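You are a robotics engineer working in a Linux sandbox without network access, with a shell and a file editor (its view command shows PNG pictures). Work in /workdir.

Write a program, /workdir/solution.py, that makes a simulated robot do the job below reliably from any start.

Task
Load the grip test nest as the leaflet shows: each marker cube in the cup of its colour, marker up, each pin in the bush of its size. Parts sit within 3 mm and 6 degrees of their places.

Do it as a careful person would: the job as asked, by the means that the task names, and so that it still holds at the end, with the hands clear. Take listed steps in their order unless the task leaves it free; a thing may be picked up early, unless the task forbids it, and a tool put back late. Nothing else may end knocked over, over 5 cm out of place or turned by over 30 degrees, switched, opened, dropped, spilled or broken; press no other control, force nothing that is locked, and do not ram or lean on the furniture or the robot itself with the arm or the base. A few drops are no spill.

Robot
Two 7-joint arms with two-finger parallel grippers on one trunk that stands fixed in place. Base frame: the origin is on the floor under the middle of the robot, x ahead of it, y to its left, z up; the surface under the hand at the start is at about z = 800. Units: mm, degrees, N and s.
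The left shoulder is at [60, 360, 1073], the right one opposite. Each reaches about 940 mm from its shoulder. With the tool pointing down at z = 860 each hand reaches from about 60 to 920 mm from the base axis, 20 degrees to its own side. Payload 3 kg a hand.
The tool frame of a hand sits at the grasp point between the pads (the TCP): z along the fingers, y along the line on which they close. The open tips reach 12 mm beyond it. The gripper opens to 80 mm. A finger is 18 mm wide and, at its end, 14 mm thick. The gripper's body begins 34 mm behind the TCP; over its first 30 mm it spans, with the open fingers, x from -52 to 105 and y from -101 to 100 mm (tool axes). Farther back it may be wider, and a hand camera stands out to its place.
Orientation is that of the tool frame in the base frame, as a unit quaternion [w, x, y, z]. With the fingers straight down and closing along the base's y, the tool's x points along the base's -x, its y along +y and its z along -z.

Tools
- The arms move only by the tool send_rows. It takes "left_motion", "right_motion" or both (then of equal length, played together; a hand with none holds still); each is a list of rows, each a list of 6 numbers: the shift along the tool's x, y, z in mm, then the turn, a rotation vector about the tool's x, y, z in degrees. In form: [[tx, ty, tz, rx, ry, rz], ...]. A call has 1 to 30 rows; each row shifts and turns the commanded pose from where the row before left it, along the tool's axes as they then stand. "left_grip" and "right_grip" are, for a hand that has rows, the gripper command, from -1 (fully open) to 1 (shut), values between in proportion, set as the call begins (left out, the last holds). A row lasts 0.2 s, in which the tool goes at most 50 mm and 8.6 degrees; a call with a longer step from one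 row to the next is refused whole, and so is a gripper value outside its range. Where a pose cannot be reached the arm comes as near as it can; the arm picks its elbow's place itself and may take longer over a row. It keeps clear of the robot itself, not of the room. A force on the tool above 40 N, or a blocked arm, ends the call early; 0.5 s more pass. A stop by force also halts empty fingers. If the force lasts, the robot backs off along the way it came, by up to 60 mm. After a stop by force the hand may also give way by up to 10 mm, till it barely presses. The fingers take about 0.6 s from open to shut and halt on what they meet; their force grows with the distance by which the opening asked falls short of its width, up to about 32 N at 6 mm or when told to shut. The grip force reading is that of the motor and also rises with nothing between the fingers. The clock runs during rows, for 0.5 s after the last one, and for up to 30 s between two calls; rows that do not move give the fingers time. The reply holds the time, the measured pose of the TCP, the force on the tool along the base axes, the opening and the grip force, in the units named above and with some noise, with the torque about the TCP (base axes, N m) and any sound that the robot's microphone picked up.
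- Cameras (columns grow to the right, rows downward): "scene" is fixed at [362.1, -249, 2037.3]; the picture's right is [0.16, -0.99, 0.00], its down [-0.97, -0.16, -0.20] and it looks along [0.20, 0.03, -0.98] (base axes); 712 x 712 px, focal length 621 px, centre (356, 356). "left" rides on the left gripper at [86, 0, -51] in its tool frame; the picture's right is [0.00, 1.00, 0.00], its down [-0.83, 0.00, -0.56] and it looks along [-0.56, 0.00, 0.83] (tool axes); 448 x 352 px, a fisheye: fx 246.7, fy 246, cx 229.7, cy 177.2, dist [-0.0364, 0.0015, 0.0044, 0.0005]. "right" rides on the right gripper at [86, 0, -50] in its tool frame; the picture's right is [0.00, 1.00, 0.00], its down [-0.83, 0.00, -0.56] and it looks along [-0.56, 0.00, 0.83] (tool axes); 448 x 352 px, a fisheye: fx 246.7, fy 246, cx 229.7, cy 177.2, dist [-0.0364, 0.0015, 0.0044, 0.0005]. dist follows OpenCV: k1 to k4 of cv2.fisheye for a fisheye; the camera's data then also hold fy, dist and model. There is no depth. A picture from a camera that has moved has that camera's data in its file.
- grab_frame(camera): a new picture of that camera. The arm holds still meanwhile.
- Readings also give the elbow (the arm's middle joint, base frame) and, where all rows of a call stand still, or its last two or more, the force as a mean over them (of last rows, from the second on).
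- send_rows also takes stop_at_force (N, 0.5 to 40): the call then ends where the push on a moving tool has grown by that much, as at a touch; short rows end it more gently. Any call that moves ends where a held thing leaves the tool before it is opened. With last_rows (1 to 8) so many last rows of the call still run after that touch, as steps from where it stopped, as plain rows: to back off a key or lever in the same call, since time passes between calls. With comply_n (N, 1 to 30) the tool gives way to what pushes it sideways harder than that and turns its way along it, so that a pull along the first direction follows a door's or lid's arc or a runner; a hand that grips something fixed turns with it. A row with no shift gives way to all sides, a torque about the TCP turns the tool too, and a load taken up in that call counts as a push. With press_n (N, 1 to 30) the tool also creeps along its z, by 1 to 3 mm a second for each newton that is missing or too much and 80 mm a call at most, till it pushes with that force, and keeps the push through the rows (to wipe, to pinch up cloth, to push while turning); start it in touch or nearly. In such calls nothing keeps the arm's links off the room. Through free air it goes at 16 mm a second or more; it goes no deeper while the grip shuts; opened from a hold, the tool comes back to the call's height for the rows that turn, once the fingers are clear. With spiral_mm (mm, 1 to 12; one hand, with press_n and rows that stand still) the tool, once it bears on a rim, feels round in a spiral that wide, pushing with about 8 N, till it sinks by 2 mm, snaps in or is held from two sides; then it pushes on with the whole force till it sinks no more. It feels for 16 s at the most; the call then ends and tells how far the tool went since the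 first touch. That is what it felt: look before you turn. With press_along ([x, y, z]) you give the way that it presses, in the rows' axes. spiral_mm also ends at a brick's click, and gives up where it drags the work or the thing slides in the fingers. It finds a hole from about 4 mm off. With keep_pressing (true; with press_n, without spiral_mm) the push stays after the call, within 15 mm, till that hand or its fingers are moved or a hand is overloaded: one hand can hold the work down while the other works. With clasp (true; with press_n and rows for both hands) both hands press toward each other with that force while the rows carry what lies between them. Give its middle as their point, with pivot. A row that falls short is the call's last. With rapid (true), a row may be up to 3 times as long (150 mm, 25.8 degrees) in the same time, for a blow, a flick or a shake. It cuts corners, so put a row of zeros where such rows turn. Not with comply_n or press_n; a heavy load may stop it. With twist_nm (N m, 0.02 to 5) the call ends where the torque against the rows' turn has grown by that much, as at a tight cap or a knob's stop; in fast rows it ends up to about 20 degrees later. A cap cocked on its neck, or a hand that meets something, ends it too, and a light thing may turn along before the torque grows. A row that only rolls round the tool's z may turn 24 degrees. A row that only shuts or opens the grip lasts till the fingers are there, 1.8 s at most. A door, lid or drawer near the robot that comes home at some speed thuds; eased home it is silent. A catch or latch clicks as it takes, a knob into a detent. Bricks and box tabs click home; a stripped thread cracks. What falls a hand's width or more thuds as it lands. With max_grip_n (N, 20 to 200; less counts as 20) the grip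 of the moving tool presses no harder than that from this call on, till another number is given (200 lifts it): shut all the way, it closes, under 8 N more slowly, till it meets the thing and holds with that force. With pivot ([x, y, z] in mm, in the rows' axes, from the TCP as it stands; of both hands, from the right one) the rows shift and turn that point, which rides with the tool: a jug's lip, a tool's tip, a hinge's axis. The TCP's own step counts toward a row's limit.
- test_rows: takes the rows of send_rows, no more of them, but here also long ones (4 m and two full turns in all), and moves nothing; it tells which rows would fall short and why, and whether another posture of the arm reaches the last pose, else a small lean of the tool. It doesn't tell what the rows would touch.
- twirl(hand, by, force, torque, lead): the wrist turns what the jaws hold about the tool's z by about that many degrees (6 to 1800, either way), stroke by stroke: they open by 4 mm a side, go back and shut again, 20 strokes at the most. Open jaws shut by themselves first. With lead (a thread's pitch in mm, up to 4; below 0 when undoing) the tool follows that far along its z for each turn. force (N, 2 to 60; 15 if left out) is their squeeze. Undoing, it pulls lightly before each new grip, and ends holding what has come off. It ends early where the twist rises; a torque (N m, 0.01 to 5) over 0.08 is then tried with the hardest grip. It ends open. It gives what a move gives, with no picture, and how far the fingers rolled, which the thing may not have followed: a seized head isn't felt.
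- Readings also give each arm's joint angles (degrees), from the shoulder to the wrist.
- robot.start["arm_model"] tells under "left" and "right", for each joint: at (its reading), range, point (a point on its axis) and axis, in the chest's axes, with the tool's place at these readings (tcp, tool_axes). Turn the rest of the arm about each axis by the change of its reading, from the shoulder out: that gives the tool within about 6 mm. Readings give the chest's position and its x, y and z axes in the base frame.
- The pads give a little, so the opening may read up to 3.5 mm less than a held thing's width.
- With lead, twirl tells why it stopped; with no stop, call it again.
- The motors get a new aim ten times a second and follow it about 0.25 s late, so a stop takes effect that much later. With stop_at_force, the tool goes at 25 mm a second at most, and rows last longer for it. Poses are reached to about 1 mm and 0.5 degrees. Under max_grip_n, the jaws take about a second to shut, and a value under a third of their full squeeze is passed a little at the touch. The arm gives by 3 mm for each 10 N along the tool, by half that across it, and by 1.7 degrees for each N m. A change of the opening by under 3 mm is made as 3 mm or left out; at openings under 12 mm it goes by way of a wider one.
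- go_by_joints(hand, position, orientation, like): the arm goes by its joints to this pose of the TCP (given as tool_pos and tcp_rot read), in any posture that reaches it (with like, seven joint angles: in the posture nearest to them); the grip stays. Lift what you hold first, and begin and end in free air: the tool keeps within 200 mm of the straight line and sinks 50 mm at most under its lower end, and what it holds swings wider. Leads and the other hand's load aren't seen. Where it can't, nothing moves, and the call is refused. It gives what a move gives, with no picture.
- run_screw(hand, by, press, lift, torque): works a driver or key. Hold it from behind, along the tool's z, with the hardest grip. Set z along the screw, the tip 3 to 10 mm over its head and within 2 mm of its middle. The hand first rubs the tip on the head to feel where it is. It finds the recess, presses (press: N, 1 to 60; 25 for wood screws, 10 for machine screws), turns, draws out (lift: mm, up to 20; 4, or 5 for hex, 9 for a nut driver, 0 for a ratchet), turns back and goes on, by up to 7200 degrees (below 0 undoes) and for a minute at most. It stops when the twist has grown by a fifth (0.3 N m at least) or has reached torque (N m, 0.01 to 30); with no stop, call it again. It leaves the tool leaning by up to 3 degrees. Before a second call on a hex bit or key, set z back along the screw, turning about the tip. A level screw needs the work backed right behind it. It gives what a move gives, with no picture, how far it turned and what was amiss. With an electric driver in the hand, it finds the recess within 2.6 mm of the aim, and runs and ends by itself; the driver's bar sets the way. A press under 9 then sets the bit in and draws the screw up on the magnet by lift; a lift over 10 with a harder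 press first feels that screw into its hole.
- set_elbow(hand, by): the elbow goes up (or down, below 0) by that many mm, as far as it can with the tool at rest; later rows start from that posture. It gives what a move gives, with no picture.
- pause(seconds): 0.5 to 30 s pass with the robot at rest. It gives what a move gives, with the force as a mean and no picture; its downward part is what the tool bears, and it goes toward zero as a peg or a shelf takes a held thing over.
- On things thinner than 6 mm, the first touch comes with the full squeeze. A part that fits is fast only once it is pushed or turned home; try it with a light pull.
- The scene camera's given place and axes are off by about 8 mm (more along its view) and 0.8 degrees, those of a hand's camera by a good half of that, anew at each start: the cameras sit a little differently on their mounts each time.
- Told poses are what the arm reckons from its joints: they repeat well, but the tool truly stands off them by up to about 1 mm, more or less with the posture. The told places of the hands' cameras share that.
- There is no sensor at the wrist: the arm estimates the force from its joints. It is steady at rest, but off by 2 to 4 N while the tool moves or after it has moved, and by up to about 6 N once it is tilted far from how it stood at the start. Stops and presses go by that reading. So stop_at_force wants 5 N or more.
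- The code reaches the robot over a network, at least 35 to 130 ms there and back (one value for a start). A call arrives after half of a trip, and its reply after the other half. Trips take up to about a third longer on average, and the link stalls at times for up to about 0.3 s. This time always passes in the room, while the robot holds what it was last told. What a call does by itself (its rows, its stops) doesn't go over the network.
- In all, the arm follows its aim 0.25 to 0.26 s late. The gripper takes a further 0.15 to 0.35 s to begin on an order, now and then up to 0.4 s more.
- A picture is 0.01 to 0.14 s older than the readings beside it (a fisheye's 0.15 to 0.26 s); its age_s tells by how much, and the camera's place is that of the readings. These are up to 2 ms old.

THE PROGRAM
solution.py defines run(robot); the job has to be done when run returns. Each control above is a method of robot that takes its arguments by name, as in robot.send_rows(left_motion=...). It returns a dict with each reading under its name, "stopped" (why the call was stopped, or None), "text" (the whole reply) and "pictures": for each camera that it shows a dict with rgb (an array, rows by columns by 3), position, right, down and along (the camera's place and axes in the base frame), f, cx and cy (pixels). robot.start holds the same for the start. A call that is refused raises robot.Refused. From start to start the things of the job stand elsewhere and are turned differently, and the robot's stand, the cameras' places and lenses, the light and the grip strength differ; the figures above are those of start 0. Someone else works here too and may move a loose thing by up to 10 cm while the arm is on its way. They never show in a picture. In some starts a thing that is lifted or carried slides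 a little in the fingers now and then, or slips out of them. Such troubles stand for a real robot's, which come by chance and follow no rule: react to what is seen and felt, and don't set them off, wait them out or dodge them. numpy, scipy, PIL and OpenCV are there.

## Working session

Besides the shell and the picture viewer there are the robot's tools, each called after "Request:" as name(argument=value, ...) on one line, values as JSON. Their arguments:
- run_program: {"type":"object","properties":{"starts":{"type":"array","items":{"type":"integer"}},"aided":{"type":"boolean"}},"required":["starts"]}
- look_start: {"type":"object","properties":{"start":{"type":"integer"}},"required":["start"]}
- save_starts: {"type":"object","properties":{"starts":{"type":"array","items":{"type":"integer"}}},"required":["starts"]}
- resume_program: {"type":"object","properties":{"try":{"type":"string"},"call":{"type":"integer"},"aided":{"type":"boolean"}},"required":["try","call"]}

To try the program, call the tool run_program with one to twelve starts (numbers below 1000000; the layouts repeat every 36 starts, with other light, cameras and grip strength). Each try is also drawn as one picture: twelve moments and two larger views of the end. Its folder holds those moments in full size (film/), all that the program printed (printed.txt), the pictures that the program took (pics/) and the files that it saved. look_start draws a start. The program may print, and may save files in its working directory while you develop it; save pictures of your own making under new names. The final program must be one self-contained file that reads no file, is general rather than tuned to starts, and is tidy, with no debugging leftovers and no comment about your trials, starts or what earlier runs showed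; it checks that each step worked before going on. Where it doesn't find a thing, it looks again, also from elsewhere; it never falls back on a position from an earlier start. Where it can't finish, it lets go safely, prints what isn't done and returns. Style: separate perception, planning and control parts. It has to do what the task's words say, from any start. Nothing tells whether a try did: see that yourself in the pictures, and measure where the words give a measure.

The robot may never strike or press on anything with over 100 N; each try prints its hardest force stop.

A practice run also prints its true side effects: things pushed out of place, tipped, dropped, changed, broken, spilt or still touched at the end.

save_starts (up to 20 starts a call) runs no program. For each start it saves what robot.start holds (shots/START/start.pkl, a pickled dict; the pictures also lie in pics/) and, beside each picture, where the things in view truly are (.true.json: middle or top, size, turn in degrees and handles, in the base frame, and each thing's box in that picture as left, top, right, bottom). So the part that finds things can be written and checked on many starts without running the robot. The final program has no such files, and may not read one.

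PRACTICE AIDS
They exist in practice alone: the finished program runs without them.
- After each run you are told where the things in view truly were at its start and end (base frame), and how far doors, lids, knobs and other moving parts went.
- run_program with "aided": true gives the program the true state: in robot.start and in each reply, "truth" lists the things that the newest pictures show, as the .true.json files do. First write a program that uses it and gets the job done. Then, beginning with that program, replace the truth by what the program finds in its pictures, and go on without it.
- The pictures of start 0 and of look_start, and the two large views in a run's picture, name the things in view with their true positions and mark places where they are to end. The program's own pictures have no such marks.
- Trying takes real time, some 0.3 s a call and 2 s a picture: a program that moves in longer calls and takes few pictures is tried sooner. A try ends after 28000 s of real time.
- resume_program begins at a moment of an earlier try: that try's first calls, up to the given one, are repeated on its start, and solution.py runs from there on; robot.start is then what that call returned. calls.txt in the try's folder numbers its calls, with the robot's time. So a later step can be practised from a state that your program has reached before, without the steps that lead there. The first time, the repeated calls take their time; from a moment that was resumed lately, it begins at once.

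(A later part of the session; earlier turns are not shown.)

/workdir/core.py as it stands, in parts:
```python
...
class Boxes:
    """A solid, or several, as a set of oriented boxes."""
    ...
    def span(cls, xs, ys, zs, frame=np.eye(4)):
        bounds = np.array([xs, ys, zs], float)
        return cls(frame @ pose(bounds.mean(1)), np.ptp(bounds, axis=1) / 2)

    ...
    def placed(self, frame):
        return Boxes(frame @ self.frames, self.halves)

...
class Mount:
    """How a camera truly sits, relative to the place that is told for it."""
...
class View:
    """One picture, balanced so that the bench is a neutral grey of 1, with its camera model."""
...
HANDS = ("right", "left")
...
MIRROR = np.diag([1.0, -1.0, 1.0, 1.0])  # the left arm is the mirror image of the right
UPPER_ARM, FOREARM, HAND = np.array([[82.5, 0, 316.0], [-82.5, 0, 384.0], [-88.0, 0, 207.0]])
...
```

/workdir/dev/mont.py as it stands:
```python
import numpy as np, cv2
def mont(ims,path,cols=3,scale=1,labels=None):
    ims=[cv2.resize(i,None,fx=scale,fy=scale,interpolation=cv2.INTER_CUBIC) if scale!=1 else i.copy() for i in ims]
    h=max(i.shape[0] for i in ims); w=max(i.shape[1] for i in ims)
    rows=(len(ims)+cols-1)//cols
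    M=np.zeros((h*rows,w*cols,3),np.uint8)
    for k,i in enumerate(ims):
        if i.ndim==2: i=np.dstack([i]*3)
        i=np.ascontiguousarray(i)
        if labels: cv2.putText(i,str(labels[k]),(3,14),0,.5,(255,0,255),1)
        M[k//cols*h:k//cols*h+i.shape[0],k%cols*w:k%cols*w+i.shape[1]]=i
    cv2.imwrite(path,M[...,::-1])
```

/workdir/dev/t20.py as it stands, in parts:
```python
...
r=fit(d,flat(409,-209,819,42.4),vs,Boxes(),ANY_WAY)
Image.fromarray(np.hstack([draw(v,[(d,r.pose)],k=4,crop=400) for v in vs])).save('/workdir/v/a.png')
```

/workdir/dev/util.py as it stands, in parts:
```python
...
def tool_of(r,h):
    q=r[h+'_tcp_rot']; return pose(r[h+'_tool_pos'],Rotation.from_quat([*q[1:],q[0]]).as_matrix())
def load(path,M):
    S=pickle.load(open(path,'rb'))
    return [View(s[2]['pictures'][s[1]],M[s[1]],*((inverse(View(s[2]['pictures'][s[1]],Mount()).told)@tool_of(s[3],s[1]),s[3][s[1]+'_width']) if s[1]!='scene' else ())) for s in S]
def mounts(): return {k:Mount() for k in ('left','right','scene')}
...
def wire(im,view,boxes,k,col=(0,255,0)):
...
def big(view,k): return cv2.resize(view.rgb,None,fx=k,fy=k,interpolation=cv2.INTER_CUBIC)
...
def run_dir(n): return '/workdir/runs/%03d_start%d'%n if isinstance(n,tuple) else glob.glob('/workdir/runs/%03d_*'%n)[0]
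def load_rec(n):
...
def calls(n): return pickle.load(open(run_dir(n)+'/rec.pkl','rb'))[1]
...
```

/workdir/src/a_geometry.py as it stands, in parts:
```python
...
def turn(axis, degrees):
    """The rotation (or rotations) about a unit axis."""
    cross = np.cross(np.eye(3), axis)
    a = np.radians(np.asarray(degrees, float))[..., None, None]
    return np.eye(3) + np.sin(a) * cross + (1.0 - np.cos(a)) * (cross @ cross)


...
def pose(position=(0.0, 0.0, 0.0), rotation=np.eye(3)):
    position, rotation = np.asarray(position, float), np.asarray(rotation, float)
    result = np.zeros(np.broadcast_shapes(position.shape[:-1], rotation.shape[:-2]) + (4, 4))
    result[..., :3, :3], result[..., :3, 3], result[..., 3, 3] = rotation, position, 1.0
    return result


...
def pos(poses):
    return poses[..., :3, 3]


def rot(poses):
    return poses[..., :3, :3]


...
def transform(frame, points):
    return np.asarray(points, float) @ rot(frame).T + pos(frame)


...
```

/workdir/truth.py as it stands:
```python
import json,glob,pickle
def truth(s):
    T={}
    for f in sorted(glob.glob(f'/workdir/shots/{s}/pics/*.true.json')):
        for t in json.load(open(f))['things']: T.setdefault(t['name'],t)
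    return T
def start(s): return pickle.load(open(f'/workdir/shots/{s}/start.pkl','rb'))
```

```bash
cd /workdir; sed -n "196,222p" runs/021_start17/log.txt | grep -v "sight bench\|sight rack\|sight pin b" | cut -c1-240; cd dev;  cat > t_a.py <<'E'
from util import *
C=calls((21,17))
for n in (113,140): print(C[n-1][2]['text'][300:]); print(C[n-1][2]['stopped']); print()
print(C[111][2]['text'])
S=pickle.load(open(run_dir((21,17))+'/rec.pkl','rb'))[0]
print(S['arm_model']['right'])
E
timeout 200 python t_a.py
```

```text
PLACE yellow seat=False cost 32.1 [ 700. -540.  819.] y100.0 t90.0
#127 224s r 30 [683.8, -440.6, 936.5] [-8.3 32.7 -0.1] w 37.3 F [1.9, 0.3, -0.4] q [ 26  62 -61  66  41 109 -20]   
#128 227s r 12 [700.2, -550.7, 925.4] [-80.   57.3   0. ] w 37.3 F [1.2, 1.6, -3.0] q [ -7  66 -46  56  76 120  38]   
#129 pic right
   held yellow [-0.55 -0.26 13.79] d [ 1.27 -0.26 -0.58 -0.24 -0.5   0.09] m0.84 n32 0.9s
#130 233s r 21 [701.6, -550.8, 835.3] [-80.   57.6  -0.1] w 37.3 F [1.3, 1.1, -2.5] q [-10  74 -42  52  76 115  36] ['stop_at_force']  
#131 235s r 10 [702.9, -550.4, 827.6] [-79.7  57.7  -0.3] w 37.3 F [2.6, 1.8, -1.7] q [-11  75 -41  50  76 115  36] ['stop_at_force'] stopped in row 8 (right hand): the force on the tool changed 
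#132 237s r 4 [702.8, -550.4, 827.6] [-79.7  57.7  -0.3] w 50.5 F [2.4, 1.7, -2.4] q [-11  75 -41  50  76 115  36] ['right_grip']  
#133 238s r 7 [702.3, -550.9, 892.0] [-80.   57.7   0.1] w 50.5 F [2.1, 3.1, -2.8] q [-10  68 -41  54  74 117  38]   
PLAN yellow right cost 18.1 open 50 0.5s
#134 test right hand would fall short: row 2, 3, 4, 5, 6, 7, 8, 9, 10 (row 2: the arm is stretched; short by 1.0 mm and 12.0 degrees; another posture of the arm reaches the last pose)
#135 test right hand would fall short: row 2, 3, 4, 5, 6, 7, 8, 9, 10 (row 2: the arm is stretched; short by 4.0 mm and 5.0 degrees; another posture of the arm reaches the last pose)
#137 246s r 28 [697.6, -530.7, 924.4] [100.   55.1   0.3] w 50.5 F [0.1, 0.4, -0.3] q [ 48  49 -61 113 -26  30 -76] ['right_grip']  
#138 pic right
   sight yellow 1 [ 700.88 -539.34  819.12] y58.0 t90.0 m0.86 n36 d [ 0.88  0.66  0.12 -0.01  0.   -0.1 ] 0.1s
   marker yellow same None None
#139 247s r 5 [699.7, -530.5, 884.7] [100.1  54.8  -0.3] w 50.5 F [1.3, -0.6, 2.0] q [ 46  54 -59 112 -23  28 -75]   
#140 251s r 18 [702.8, -529.7, 844.7] [98.7 54.8  1.3] w 50.5 F [0.1, -3.0, 0.3] q [ 44  59 -56 110 -22  26 -72] ['stop_at_force'] stopped in row 17 (right hand): the arm was blocked (forearm 
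#141 253s r 6 [701.4, -530.3, 892.7] [99.  54.8  1. ] w 50.5 F [1.0, -1.4, -0.3] q [ 46  53 -59 112 -24  28 -74]   
SETBACK the fingers met something on the way down
#143 258s r 23 [321.4, -619.3, 1121.9] [-29.8   0.2   0.3] w 50.5 F [-0.1, 1.0, 0.5] q [  87   46 -141  142   27   78  -40]   
#144 264s r 0 [320.2, -619.9, 1120.5] [-29.8  -0.    0.1] w 50.5 F [3.4, 0.4, -0.9] q [-19 -37 -22 144 -14  72  -2] ['hand', 'position', 'orientation', 'like']  
#145 pic scene
   sight nest 1 [ 638.29 -334.2   800.01] y-75.8 t0.0 m0.98 n353 d [-0.11  0.4   0.34  0.16 -0.08  0.08] 0.2s
]
right_tool_pos: [319.9, -619.9, 1119.7]
right_tcp_rot: [0.002, 0.26, 0.966, -0.002]
right_ft_force: [1.7, -0.4, -0.5]
right_ft_torque: [0.09, 0.29, -0.08]
right_width: 79.9
right_gripper_force: 0.1
right_joint angles: [-18.7, -37.4, -22.2, 144.0, -14.1, 71.5, -2.1]
right_elbow: [-74.1, -347.0, 1369.9]
left joints allow a turn about the tool's z of: [180.0, -210.0]
chest position: [0.1, -0.0, 1073.1]
chest axes: [[1.0, 0.0, 0.0], [0.0, 1.0, 0.0], [0.0, 0.0, 1.0]]
None

, 1371.8]
right_tool_pos: [702.8, -529.7, 844.7]
right_tcp_rot: [0.292, 0.677, -0.574, 0.356]
right_ft_force: [0.1, -3.0, 0.3]
right_ft_torque: [-0.02, 0.06, 0.07]
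right_width: 50.5
right_gripper_force: 0.0
right_joint angles: [43.5, 58.6, -56.0, 109.7, -22.4, 25.9, -71.8]
right_elbow: [320.2, -207.1, 1197.9]
right joints allow a turn about the tool's z of: [240.0, -160.0]
the right forearm leant on something, up to 46 N
chest position: [-0.2, 0.2, 1073.1]
chest axes: [[1.0, 0.0, 0.0003], [0.0, 1.0, -0.0002], [-0.0003, 0.0002, 1.0]]
hardest press of base, trunk or arm so far: 45 N
stops so far: 1
stopped in row 17 (right hand): the arm was blocked (forearm on something outside); the commanded pose is now the measured one
stopped in row 17 (right hand): the arm was blocked (forearm on something outside); the commanded pose is now the measured one

every row is in reach
{'at': [-0.31, -3.82, -0.08, 118.05, -0.06, 65.79, -0.36], 'range': [[-164.0, 164.0], [-99.0, 99.0], [-164.0, 164.0], [6.0, 174.0], [-164.0, 164.0], [-33.0, 179.0], [-209.0, 119.0]], 'point': [[60.0, -360.0, 0.0], [60.0, -360.0, 0.0], [38.9, -359.9, 315.3], [121.2, -360.4, 320.8], [505.3, -363.1, 238.5], [505.3, -363.1, 238.5], [593.2, -363.7, 131.4]], 'axis': [[0.0, 0.0, 1.0], [0.0055, 1.0, 0.0], [-0.0667, 0.0004, 0.9978], [0.0069, 1.0, 0.0001], [0.9119, -0.0062, -0.4103], [0.0064, 1.0, -0.0009], [-0.0003, -0.0009, -1.0]], 'slides': [False, False, False, False, False, False, False], 'tcp': [593.2, -363.8, 31.4], 'tool_axes': [[-1.0, 0.0001, 0.0003], [0.0001, 1.0, -0.0009], [-0.0003, -0.0009, -1.0]]}
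```

```bash
cd /workdir; sed -n 113,196p src/a_geometry.py; cd dev; cat > t_w.py <<'E'
from util import *
def wrist_frame(hand,tool,q):
    t=MIRROR@tool@MIRROR if hand=='left' else tool
    fl=rot(t)@turn(Z,-q[6]); F=pose(pos(t)-fl@HAND, fl@turn(Y,-q[5]))
    return MIRROR@F@MIRROR if hand=='left' else F
if __name__=='__main__':
  for run,n in (((21,4),1038),((21,17),140)):
    r=calls(run)[n-1][2]; T=tool_of(r,'right'); q=np.array(r['right_joint angles']); F=wrist_frame('right',T,q)
    print(run,'W',pos(F),'x',rot(F)[:,0],'y',rot(F)[:,1],'z',rot(F)[:,2],'elbow',r['right_elbow'],transform(F,-(turn(Z,q[4])@FOREARM)))
    for s in (1,-1): print('  side',s,transform(F,s*75*Y),transform(F,s*75*Y-110*Z))
E
timeout 200 python t_w.py; grep "sight nest\|sight blue" ../runs/021_start17/log.txt | sed -n 20,24p
```

```text
class Boxes:
    """A solid, or several, as a set of oriented boxes."""

    def __init__(self, frames=(), halves=()):
        self.frames = np.reshape(frames, (-1, 4, 4))
        self.halves = np.reshape(halves, (-1, 3))

    @classmethod
    def span(cls, xs, ys, zs, frame=np.eye(4)):
        bounds = np.array([xs, ys, zs], float)
        return cls(frame @ pose(bounds.mean(1)), np.ptp(bounds, axis=1) / 2)

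    @classmethod
    def column(cls, radius, zs, frame=np.eye(4)):
        """An upright cylinder, as the octagon within it."""
        long, short = radius * 0.924, radius * 0.383
        return cls.join(cls.span((-long, long), (-short, short), zs, frame @ flat(0, 0, 0, a))
                        for a in (0, 45, 90, 135))

    @classmethod
    def join(cls, solids):
        solids = [cls(), *solids]
        return cls(np.concatenate([s.frames for s in solids]),
                   np.concatenate([s.halves for s in solids]))

    def __add__(self, other):
        return Boxes.join([self, other])

    def placed(self, frame):
        return Boxes(frame @ self.frames, self.halves)

    def grown(self, margin):
        return Boxes(self.frames, self.halves + margin)

    def local(self, points):
        """The points in the axes of each box: boxes by points by 3."""
        return (points[None] - pos(self.frames)[:, None]) @ rot(self.frames)

    def distance(self, points):
        """How far each point lies from the nearest box."""
        outside = np.maximum(np.abs(self.local(points)) - self.halves[:, None], 0.0)
        return np.linalg.norm(outside, axis=2).min(0, initial=np.inf)

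    def hide(self, points, eye):
        """Which points have a box between them and the eye."""
        start = self.local(points)
        step = self.local(eye[None]) - start
        step[np.abs(step) < 1e-9] = 1e-9
        reach = np.copysign(self.halves[:, None], step)
        enter, leave = ((-reach - start) / step).max(2), ((reach - start) / step).min(2)
        return ((leave > np.maximum(enter, 0.0)) & (enter < 1.0)).any(0)

    def clearance(self, poses, others, limit=30.0):
        """For this solid at each pose, its gap to the others up to limit; below 0 in overlap."""
        mine = poses[:, None] @ self.frames
        centres = others.local(pos(mine).reshape(-1, 3))
        rough = np.linalg.norm(np.maximum(np.abs(centres) - others.halves[:, None], 0.0), axis=2)
        rough = rough.reshape(len(others.halves), *mine.shape[:2])
        other, index, own = np.nonzero(rough - np.linalg.norm(self.halves, axis=1) < limit)
        result = np.full(len(poses), float(limit))
        relative = inverse(others.frames)[other] @ mine[index, own]
        np.minimum.at(result, index, box_gap(others.halves[other], self.halves[own], relative))
        return result

    def gap(self, place, others):
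        return self.clearance(place[None], others)[0]


def box_gap(half_a, half_b, b_in_a):
    """The widest gap along the fifteen separating axes, for pairs of boxes."""
    r, t, size = rot(b_in_a), pos(b_in_a), np.abs(rot(b_in_a))
    gap = (np.abs(t) - half_a - np.einsum("nij,nj->ni", size, half_b)).max(1)
    along_b = np.abs(np.einsum("ni,nij->nj", t, r))
    gap = np.maximum(gap, (along_b - half_b - np.einsum("ni,nij->nj", half_a, size)).max(1))
    for i, j in itertools.product(range(3), repeat=2):
        i1, i2, j1, j2 = (i + 1) % 3, (i + 2) % 3, (j + 1) % 3, (j + 2) % 3
        length = np.hypot(r[:, i1, j], r[:, i2, j])
        free = (np.abs(t[:, i2] * r[:, i1, j] - t[:, i1] * r[:, i2, j])
                - half_a[:, i1] * size[:, i2, j] - half_a[:, i2] * size[:, i1, j]
                - half_b[:, j1] * size[:, i, j2] - half_b[:, j2] * size[:, i, j1])
        gap = np.where(length > 0.05, np.maximum(gap, free / np.maximum(length, 0.05)), gap)
    return gap


(21, 4) W [ 420.01 -585.12  915.36] x [ 0.25 -0.81 -0.54] y [-0.48  0.38 -0.79] z [ 0.84  0.45 -0.29] elbow [63.0, -684.9, 1045.1] [  90.74 -707.32 1091.17]
  side 1 [ 384.22 -556.6   855.95] [ 291.48 -606.36  887.92]
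  side -1 [ 455.8  -613.64  974.78] [ 363.06 -663.41 1006.75]
(21, 17) W [ 592.44 -393.12  985.27] x [-0.75 -0.66 -0.03] y [-0.39  0.49 -0.78] z [ 0.53 -0.58 -0.62] elbow [320.2, -207.1, 1197.9] [ 344.13 -237.73 1246.91]
  side 1 [ 563.13 -356.54  926.72] [ 504.94 -293.28  995.36]
  side -1 [ 621.75 -429.7  1043.82] [ 563.56 -366.44 1112.46]
   sight blue 2 [ 613.18 -340.83  861.12] y-31.3 t0.5 m0.92 n129 d [-0.23  0.13 -0.73  0.13 -0.19  0.16] 0.3s
   sight nest 1 [ 637.99 -334.19  800.01] y-75.8 t0.0 m0.98 n354 d [-0.41  0.42  0.34  0.16 -0.08  0.09] 0.2s
   sight nest 1 [ 637.99 -334.19  800.01] y-75.8 t0.0 m0.98 n354 d [-0.41  0.41  0.34  0.16 -0.08  0.1 ] 0.2s
   sight nest 1 [ 638.29 -334.2   800.01] y-75.8 t0.0 m0.98 n353 d [-0.11  0.4   0.34  0.16 -0.08  0.08] 0.2s
   sight nest 1 [ 638.94 -333.07  800.17] y-75.9 t0.2 m0.93 n208 d [0.54 1.53 0.5  0.   0.06 0.01] 0.2s
```

```bash
cd /workdir/dev; cat > t_a.py <<'E'
from util import *
from t_w import wrist_frame
V,M=load_rec((21,17)); C=calls((21,17))
S=pickle.load(open(run_dir((21,17))+'/rec.pkl','rb'))[0]
v=View(S['pictures']['scene'],M['scene'])
im=big(v,2)
for h in HANDS:
    F=wrist_frame(h,tool_of(S,h),np.array(S[h+'_joint angles']))
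    wire(im,v,Boxes.span((-55,55),(-55,55),(-265,52)).placed(F),2)
    wire(im,v,Boxes.span((-5,5),(0,130),(-5,5)).placed(F),2,(255,0,0))
cv2.imwrite('/workdir/v/a.png',im[...,::-1])
E
timeout 200 python t_a.py
```

```text
(no output)
```

View /workdir/v/a.png

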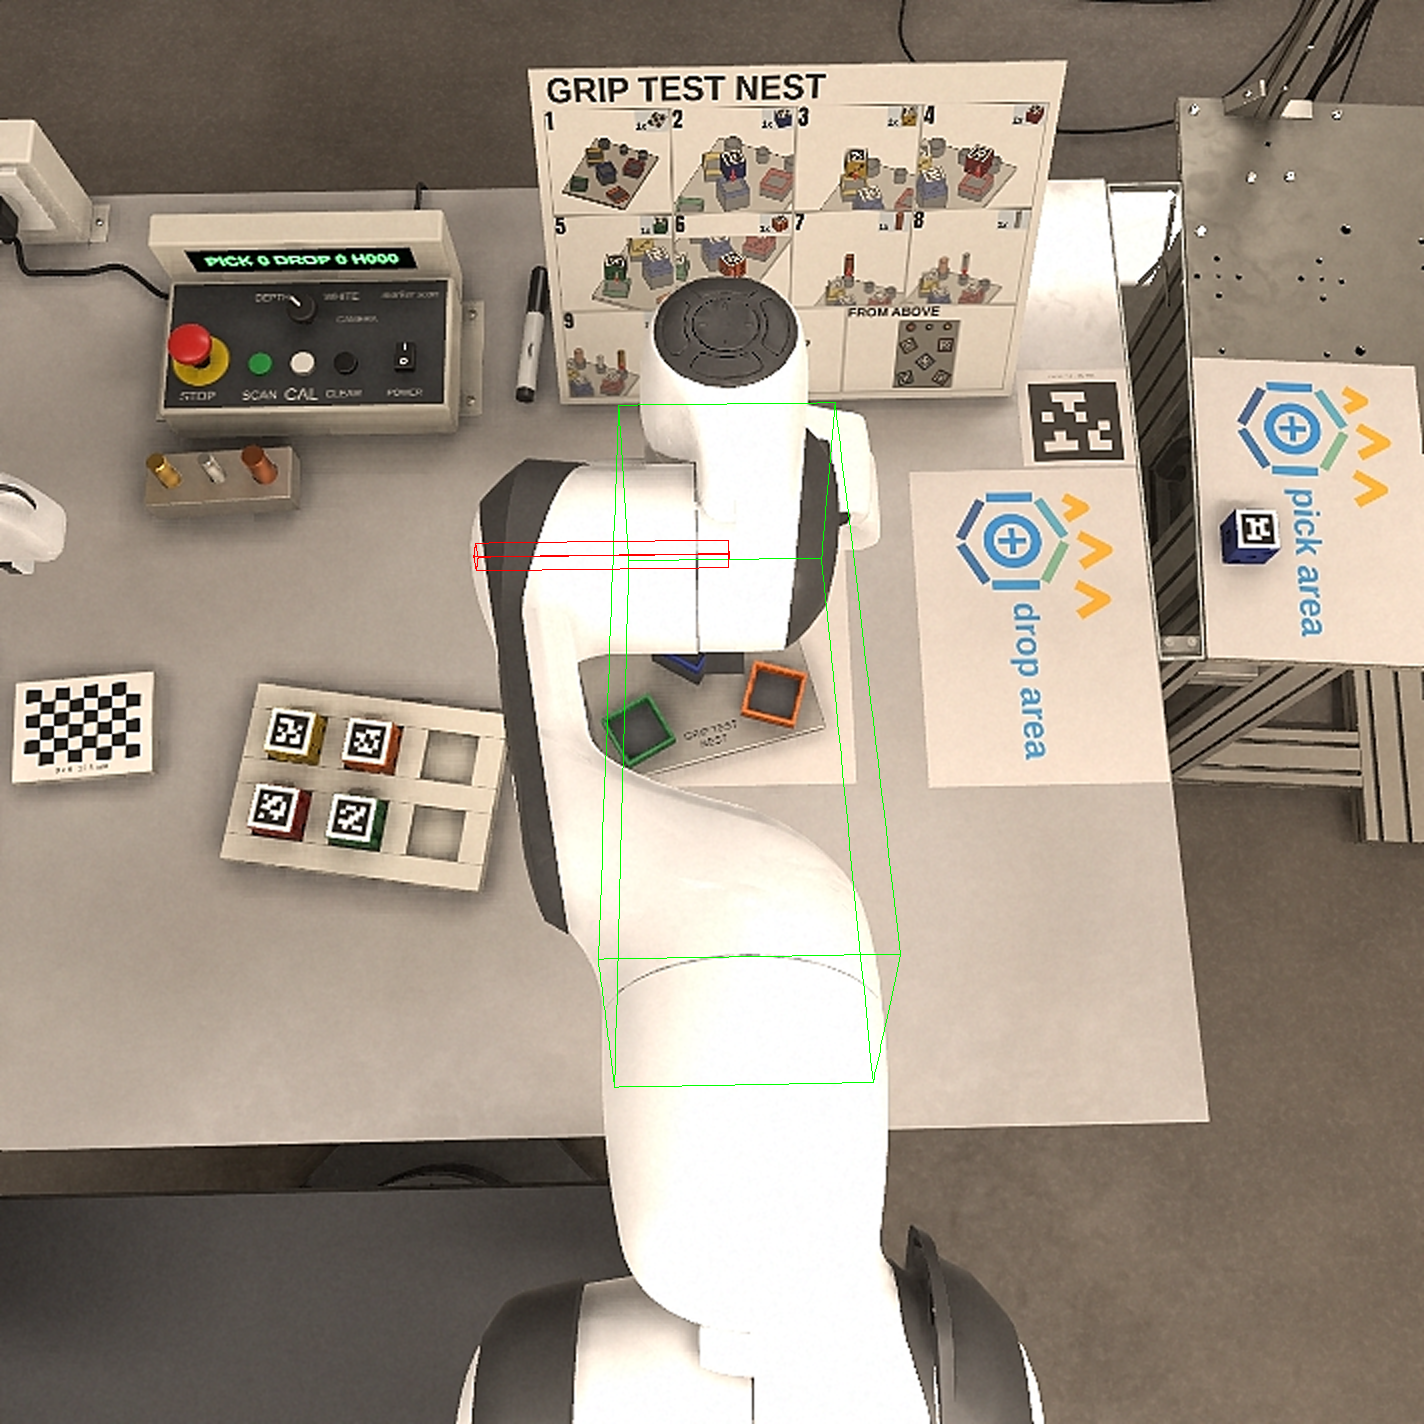

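```bash
cd /workdir/dev; cat > t_a.py <<'E'
from util import *
from t_w import wrist_frame
best=None
for f in glob.glob('/workdir/shots/*/start.pkl'):
    S=pickle.load(open(f,'rb'))
    if best is None or S['left_tool_pos'][1]<best['left_tool_pos'][1]: best=S
S=best; print(S['left_tool_pos'],S['left_joint angles'],S['arm_model']['left']['axis'],S['arm_model']['left']['range'])
v=View(S['pictures']['scene'],Mount())
im=big(v,1)
for h in HANDS:
    F=wrist_frame(h,tool_of(S,h),np.array(S[h+'_joint angles']))
    wire(im,v,Boxes.span((-55,55),(-55,55),(-265,52)).placed(F),1)
    wire(im,v,Boxes.span((-5,5),(0,130),(-5,5)).placed(F),1,(255,0,0))
cv2.imwrite('/workdir/v/a.png',im[...,::-1])
E
timeout 200 python t_a.py
```

```text
[505.6, 103.8, 1106.8] [24.0, -7.3, 5.7, 121.6, 0.7, 65.5, 29.3] [[0.0, 0.0, -1.0], [0.406, 0.9139, 0.0], [0.1163, -0.0517, -0.9919], [0.4946, 0.8691, 0.0127], [-0.7944, 0.446, 0.4124], [0.4902, 0.8716, 0.0016], [-0.0023, -0.0005, 1.0]] [[-164.0, 164.0], [-99.0, 99.0], [-164.0, 164.0], [6.0, 174.0], [-164.0, 164.0], [-33.0, 179.0], [-209.0, 119.0]]
```

View /workdir/v/a.png

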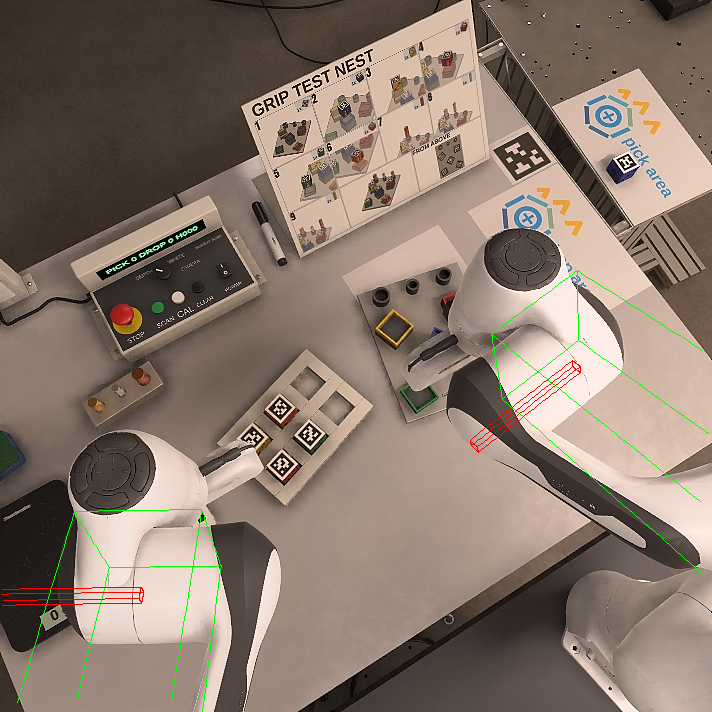

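```bash
cd /workdir; for s in 4 26; do n=$(grep -n "squarely" runs/021_start$s/log.txt | head -1 | cut -d: -f1); sed -n "$((n-16)),+17p" runs/021_start$s/log.txt | grep -v "sight bench\|sight rack\|sight pin b" | cut -c1-240; grep -n "DISCOVER yellow" runs/021_start$s/log.txt; echo; done; grep -h "CHANGED" runs/021_*/log.txt | head -40
```

```text
#99 176s l 11 [341.8, 93.3, 958.0] [22.1  0.5  0. ] w 80.0 F [-0.4, 0.0, -0.5] q [ 27 -18  17 156   8  42  59] ['left_grip']  
#100 pic left
   marker yellow CHANGED 0.09066376 None
   DISCOVER yellow [381.31 109.43 818.  ] 3 True [376.84 112.98 819.  ] y66.5 t179.9 m0.95 None 2.2s
PLAN yellow right cost 32.0 open 50 1.3s
#102 183s l 15 [320.2, 619.9, 1120.9] [29.9  0.   0.1] w 80.0 F [1.3, 0.0, 0.3] q [ -6 -41 -32 143 -21  74   4]   
#103 184s l 0 [319.8, 620.3, 1120.4] [29.9  0.   0.1] w 80.0 F [0.2, -0.6, -0.7] q [-19 -37 -22 144 -14  72  -2] ['hand', 'position', 'orientation', 'like']  
#105 189s r 20 [368.6, 116.4, 922.1] [-23.5 -32.8   0.4] w 50.4 F [0.8, -1.8, -1.6] q [-48 -44 109 125  13  40  82] ['right_grip']  
#106 pic right
   sight yellow 1 [377.02 114.05 819.03] y66.8 t180.0 m0.90 n54 d [ 0.18  1.07  0.03 -0.02 -0.04  0.26] 0.1s
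   marker yellow same None None
#107 191s r 5 [368.7, 118.1, 885.8] [-23.3 -33.   -0.1] w 50.4 F [1.4, -0.8, -2.1] q [-51 -47 114 125  15  36  82]   
#108 195s r 18 [370.4, 117.6, 830.0] [-23.2 -32.9  -0.2] w 50.4 F [-0.3, -1.1, -1.8] q [-56 -52 121 124  19  31  82] ['stop_at_force']  
#109 198s r 6 [370.3, 117.7, 830.0] [-23.2 -32.9  -0.2] w 0.0 F [0.0, -0.4, -0.8] q [-56 -52 121 124  19  31  82] ['right_grip']  
#110 200s r 4 [370.3, 117.7, 830.0] [-23.2 -32.9  -0.2] w 49.9 F [0.1, -0.3, -0.8] q [-56 -52 121 124  19  31  82] ['right_grip']  
#111 202s r 7 [369.4, 117.3, 895.1] [-23.2 -32.9  -0.2] w 49.9 F [1.8, -0.7, -1.4] q [-50 -46 113 125  14  36  82]   
SETBACK the fingers did not close on it squarely
#113 207s r 21 [320.4, -619.4, 1119.4] [-29.7  -0.3  -0.1] w 49.9 F [-1.6, 1.4, -0.1] q [-34 -35 -10 144  -6  70 -10]   
159:   DISCOVER yellow [381.31 109.43 818.  ] 3 True [376.84 112.98 819.  ] y66.5 t179.9 m0.95 None 2.2s
188:   DISCOVER yellow [434.27 185.87 818.  ] 3 True [429.72 188.32 818.84] y67.1 t180.0 m0.96 None 2.6s
895:   DISCOVER yellow [ 745.35 -197.23  818.  ] 3 True [ 711.83 -260.11  828.68] y70.9 t179.9 m0.91 None 2.6s

#126 225s l 19 [469.5, -95.4, 836.1] [-20.3 -35.2  -0.3] w 37.4 F [2.2, -1.3, 0.6] q [ 70  32 -28 120 -85   3 114] ['stop_at_force']  
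#127 227s l 10 [469.3, -94.4, 827.5] [-19.9 -35.2   0.1] w 37.4 F [0.9, -0.4, -1.0] q [ 72  34 -30 118 -87   1 118] ['stop_at_force'] stopped in row 7 (left hand): the force on the tool changed  
#128 229s l 4 [469.5, -94.9, 827.5] [-20.  -35.1   0.1] w 50.4 F [1.6, -0.9, -2.2] q [ 72  34 -30 118 -87   1 118] ['left_grip']  
#129 231s l 7 [469.5, -94.5, 892.6] [-20.  -35.1   0.1] w 50.4 F [2.8, 1.4, -2.0] q [ 66  22 -23 125 -71   7  96]   
PLAN yellow right cost 1.3 open 50 0.8s
#131 236s l 21 [320.6, 620.7, 1116.7] [29.8  0.1  0.3] w 50.4 F [0.4, -1.4, -1.0] q [ 23 -60 -50 141 -42  88  24]   
#132 238s l 0 [319.7, 620.3, 1119.3] [29.8  0.   0.1] w 50.4 F [1.5, -0.6, 0.2] q [-19 -37 -22 144 -14  72  -2] ['hand', 'position', 'orientation', 'like']  
#134 243s r 17 [479.0, -98.0, 921.2] [70.  -0.2 -0.4] w 50.0 F [-1.5, -1.3, 0.1] q [ 29   4   3 138   0  38 -38] ['right_grip']  
#135 pic right
   sight yellow 1 [ 481.06 -100.73  819.15] y-110.1 t0.1 m0.94 n93 d [ 1.06 -0.73  0.15  0.09  0.01 -0.12] 0.1s
   marker yellow same 1.084706 1.084706
#136 244s r 5 [480.9, -101.2, 885.4] [69.9 -0.3  0.2] w 50.0 F [-3.5, -0.2, 0.7] q [ 29   9   3 139  -1  32 -38]   
#137 249s r 18 [481.2, -101.0, 829.5] [69.9 -0.2  0.1] w 50.0 F [0.3, -0.8, -0.9] q [ 29  17   2 139  -2  24 -37] ['stop_at_force']  
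#138 251s r 6 [481.2, -101.0, 829.6] [69.9 -0.3  0.2] w 0.0 F [0.3, -0.7, -1.0] q [ 29  17   2 139  -2  24 -37] ['right_grip']  
#139 253s r 4 [481.2, -101.0, 829.6] [69.9 -0.3  0.2] w 50.4 F [0.2, -0.8, -1.0] q [ 29  17   2 139  -2  24 -37] ['right_grip']  
#140 255s r 7 [480.7, -101.0, 894.4] [69.9 -0.3  0.2] w 50.4 F [-2.3, 0.9, -0.9] q [ 28   8   3 139  -1  33 -38]   
SETBACK the fingers did not close on it squarely
#142 259s r 17 [321.1, -620.0, 1121.1] [-29.8   0.3   0.1] w 50.4 F [-0.9, -1.5, 0.2] q [-19 -37 -22 143 -14  72  -3]   
176:   DISCOVER yellow [ 735.26 -106.64  818.  ] 3 True [ 737.57 -106.14  819.07] y31.6 t90.1 m0.96 None 1.0s
223:   DISCOVER yellow [474.89 -29.6  818.  ] 3 True [471.7  -26.54 818.93] y-111.2 t0.1 m0.98 None 0.8s

   marker yellow CHANGED 0.06747973 None
   marker red CHANGED 0.045840472 None
   marker green CHANGED 0.04412493 None
   marker green CHANGED 0.5596281 0.81659764
   marker orange CHANGED 0.07212177 None
   marker orange CHANGED 0.081655204 None
   marker orange CHANGED 0.4453574 0.6047547
   marker green CHANGED 0.010873139 None
   marker green CHANGED 0.047827303 None
   marker yellow CHANGED 0.09066376 None
   marker yellow CHANGED 0.088957965 None
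   marker red CHANGED 0.040629804 None
   marker red CHANGED 0.4507874 0.7665364
   marker green CHANGED 0.048687905 None
   marker green CHANGED 0.4728256 0.73885006
   marker yellow CHANGED 0.07323328 None
   marker green CHANGED 0.039796606 None
   marker yellow CHANGED 0.4898372 0.70529103
   marker green CHANGED 0.04880956 None
   marker green CHANGED 0.54457545 0.78689486
```

```bash
cd /workdir && cp -r src src_v5 && cat dev/sub.py && cat dev/t_seq.py dev/t_plan.py | head -120
```

```text
def sub(p,*pairs):
    p='/workdir/src/'+p; s=open(p).read()
    for a,b in pairs:
        assert s.count(a)==1,(p,s.count(a),a); s=s.replace(a,b)
    open(p,'w').write(s)
def between(p,a,b,new):
    p='/workdir/src/'+p; s=open(p).read(); i=s.index(a); j=s.index(b,i) if b else len(s)
    open(p,'w').write(s[:i]+new+s[j:])
from t_plan import *
import collections
O=Rotation.create_group("O").as_matrix()
def step(W,p,hist):
    pl=plan_transfer(W,p,hist)
    if pl is None: return None
    tool=p.pose@inverse(pl.grip); origin=pos(p.pose); old=p.pose; W.forget(p)
    pc=plan_place(W,p,pl.hand,clamped(p,pl.grip)[None],np.zeros(1),origin+36*Z,hist)
    W.put(p,pc.target); hist.append(Trial(None,p.pose,REGRASP_COST))
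    return pl,pc,tool,pc.target@inverse(clamped(p,pl.grip))
def setup(s,k):
    W=true_world(s)
    for q in W.parts[:k]: W.put(q,W.nest.seat(q)); W.set_holder(q,W.nest)
    p=W.parts[k]; W.set_holder(p,None); return W,p
def case(i):
    rng=np.random.default_rng(i); s=i%36; k=int(rng.integers(8)); W,p=setup(s,k)
    while True:
        a,b=pos(p.pose),pos(W.nest.seat(p)); c=a+(b-a)*rng.random()+rng.normal(0,70,3); c[2]=820
        if W.solids(p).distance(c[None])[0]>45 and W.inland(c[None])[0]>30: break
    R=turn(Z,rng.uniform(0,360))@(O[rng.integers(24)] if k<5 else turn(X,90))
    W.put(p,pose((c[0],c[1],819 if k<5 else 800+p.radius),R)); return W,p
def seq(W,p,verbose=False):
    out=[]; hist=[]
    for n in range(7):
        t0=rot(p.pose)[2,2]; r=step(W,p,hist)
        if r is None: out.append('NONE'); break
        pl,pc,a,b=r; out.append('%s%.0f(%d)'%(pl.hand[0],pl.cost,round(t0)))
        if verbose: print('  ',p.name,pl.hand[0],show(pl.hand,a,W,p),'->',show(pl.hand,b,W,p),pc.seated,'%.1f %.1f'%(pl.cost,pc.cost))
        if pc.seated: break
    return out
if __name__=='__main__':
    a,b=int(sys.argv[1]),int(sys.argv[2]); H=collections.Counter(); t0=time.time()
    for i in range(a,b):
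        W,p=case(i); f=(1-round(rot(p.pose)[2,2])) if isinstance(p,Cube) else 'pin'; at=pos(p.pose).round(); o=seq(W,p,b-a<4)
        H[f,len(o) if o[-1]!='NONE' else 99]+=1
        if len(o)>(f+2 if f!='pin' else 3) or o[-1]=='NONE': print(i,p.name,at,o,flush=True)
    print(sorted(H.items(),key=str),time.time()-t0)
from util import *
import time
def true_world(s):
    T=truth(s); W=World(); P={p.name:p for p in W.parts}
    t=lambda n,z=None: flat(*T[n]['centre'][:2],T[n]['centre'][2] if z is None else z,T[n]['yaw'])
    W.nest.pose=t('grip test nest',800)
    for p in W.parts: p.pose=t(p.name+(' marker cube' if p.name in MARKERS else ' pin'))
    W.bench.pose=flat(*(pos(P['blue'].pose)[:2]+(128,139)),800,-90)
    W.rack.pose=P['green'].pose@inverse(W.rack.slot(P['green'])); W.block.pose=P['steel'].pose@inverse(W.block.slot(P['steel']))
    return W
def show(h,tool,W,p):
    room,q7=posture(h,tool[None]); c=gripper(50).clearance(tool[None],W.obstacles(p))[0]
    return '%s y%4.0f p%3.0f rm%3.0f q%4.0f c%2.0f'%(pos(tool).round().astype(int),*tool_angles(rot(tool))[:2],room[0],q7[0],c)
def play(W,p,verbose=True):
    out=[]
    for k in range(6):
        t0=time.time(); pl=plan_transfer(W,p,[]); dt=time.time()-t0
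        if pl is None: out.append('NONE'); print('  NO PLAN',p.name); break
        if verbose: print('  %-6s %s %s -> %s %s cost %.1f %.1fs'%(p.name,pl.hand[0],show(pl.hand,p.pose@inverse(pl.grip),W,p),show(pl.hand,pl.target@inverse(pl.grip),W,p),'SEAT' if pl.seated else 'rest',pl.cost,dt))
        out.append('%s%.0f'%(pl.hand[0],pl.cost)); p.pose=pl.target
        if pl.seated: break
    return p.name[:3]+':'+','.join(out)
if __name__=='__main__':
    for h in HANDS:
        S=start(0); print(posture(h,tool_of(S,h)[None]),S[h+'_joint angles'])
    print(tool_angles(tool_rotation(30,20,10)))
    starts=[int(a) for a in sys.argv[1:]]
    for s in starts or range(36):
        W=true_world(s); print(s,' '.join(play(W,p,bool(starts)) for p in W.parts),flush=True)
```

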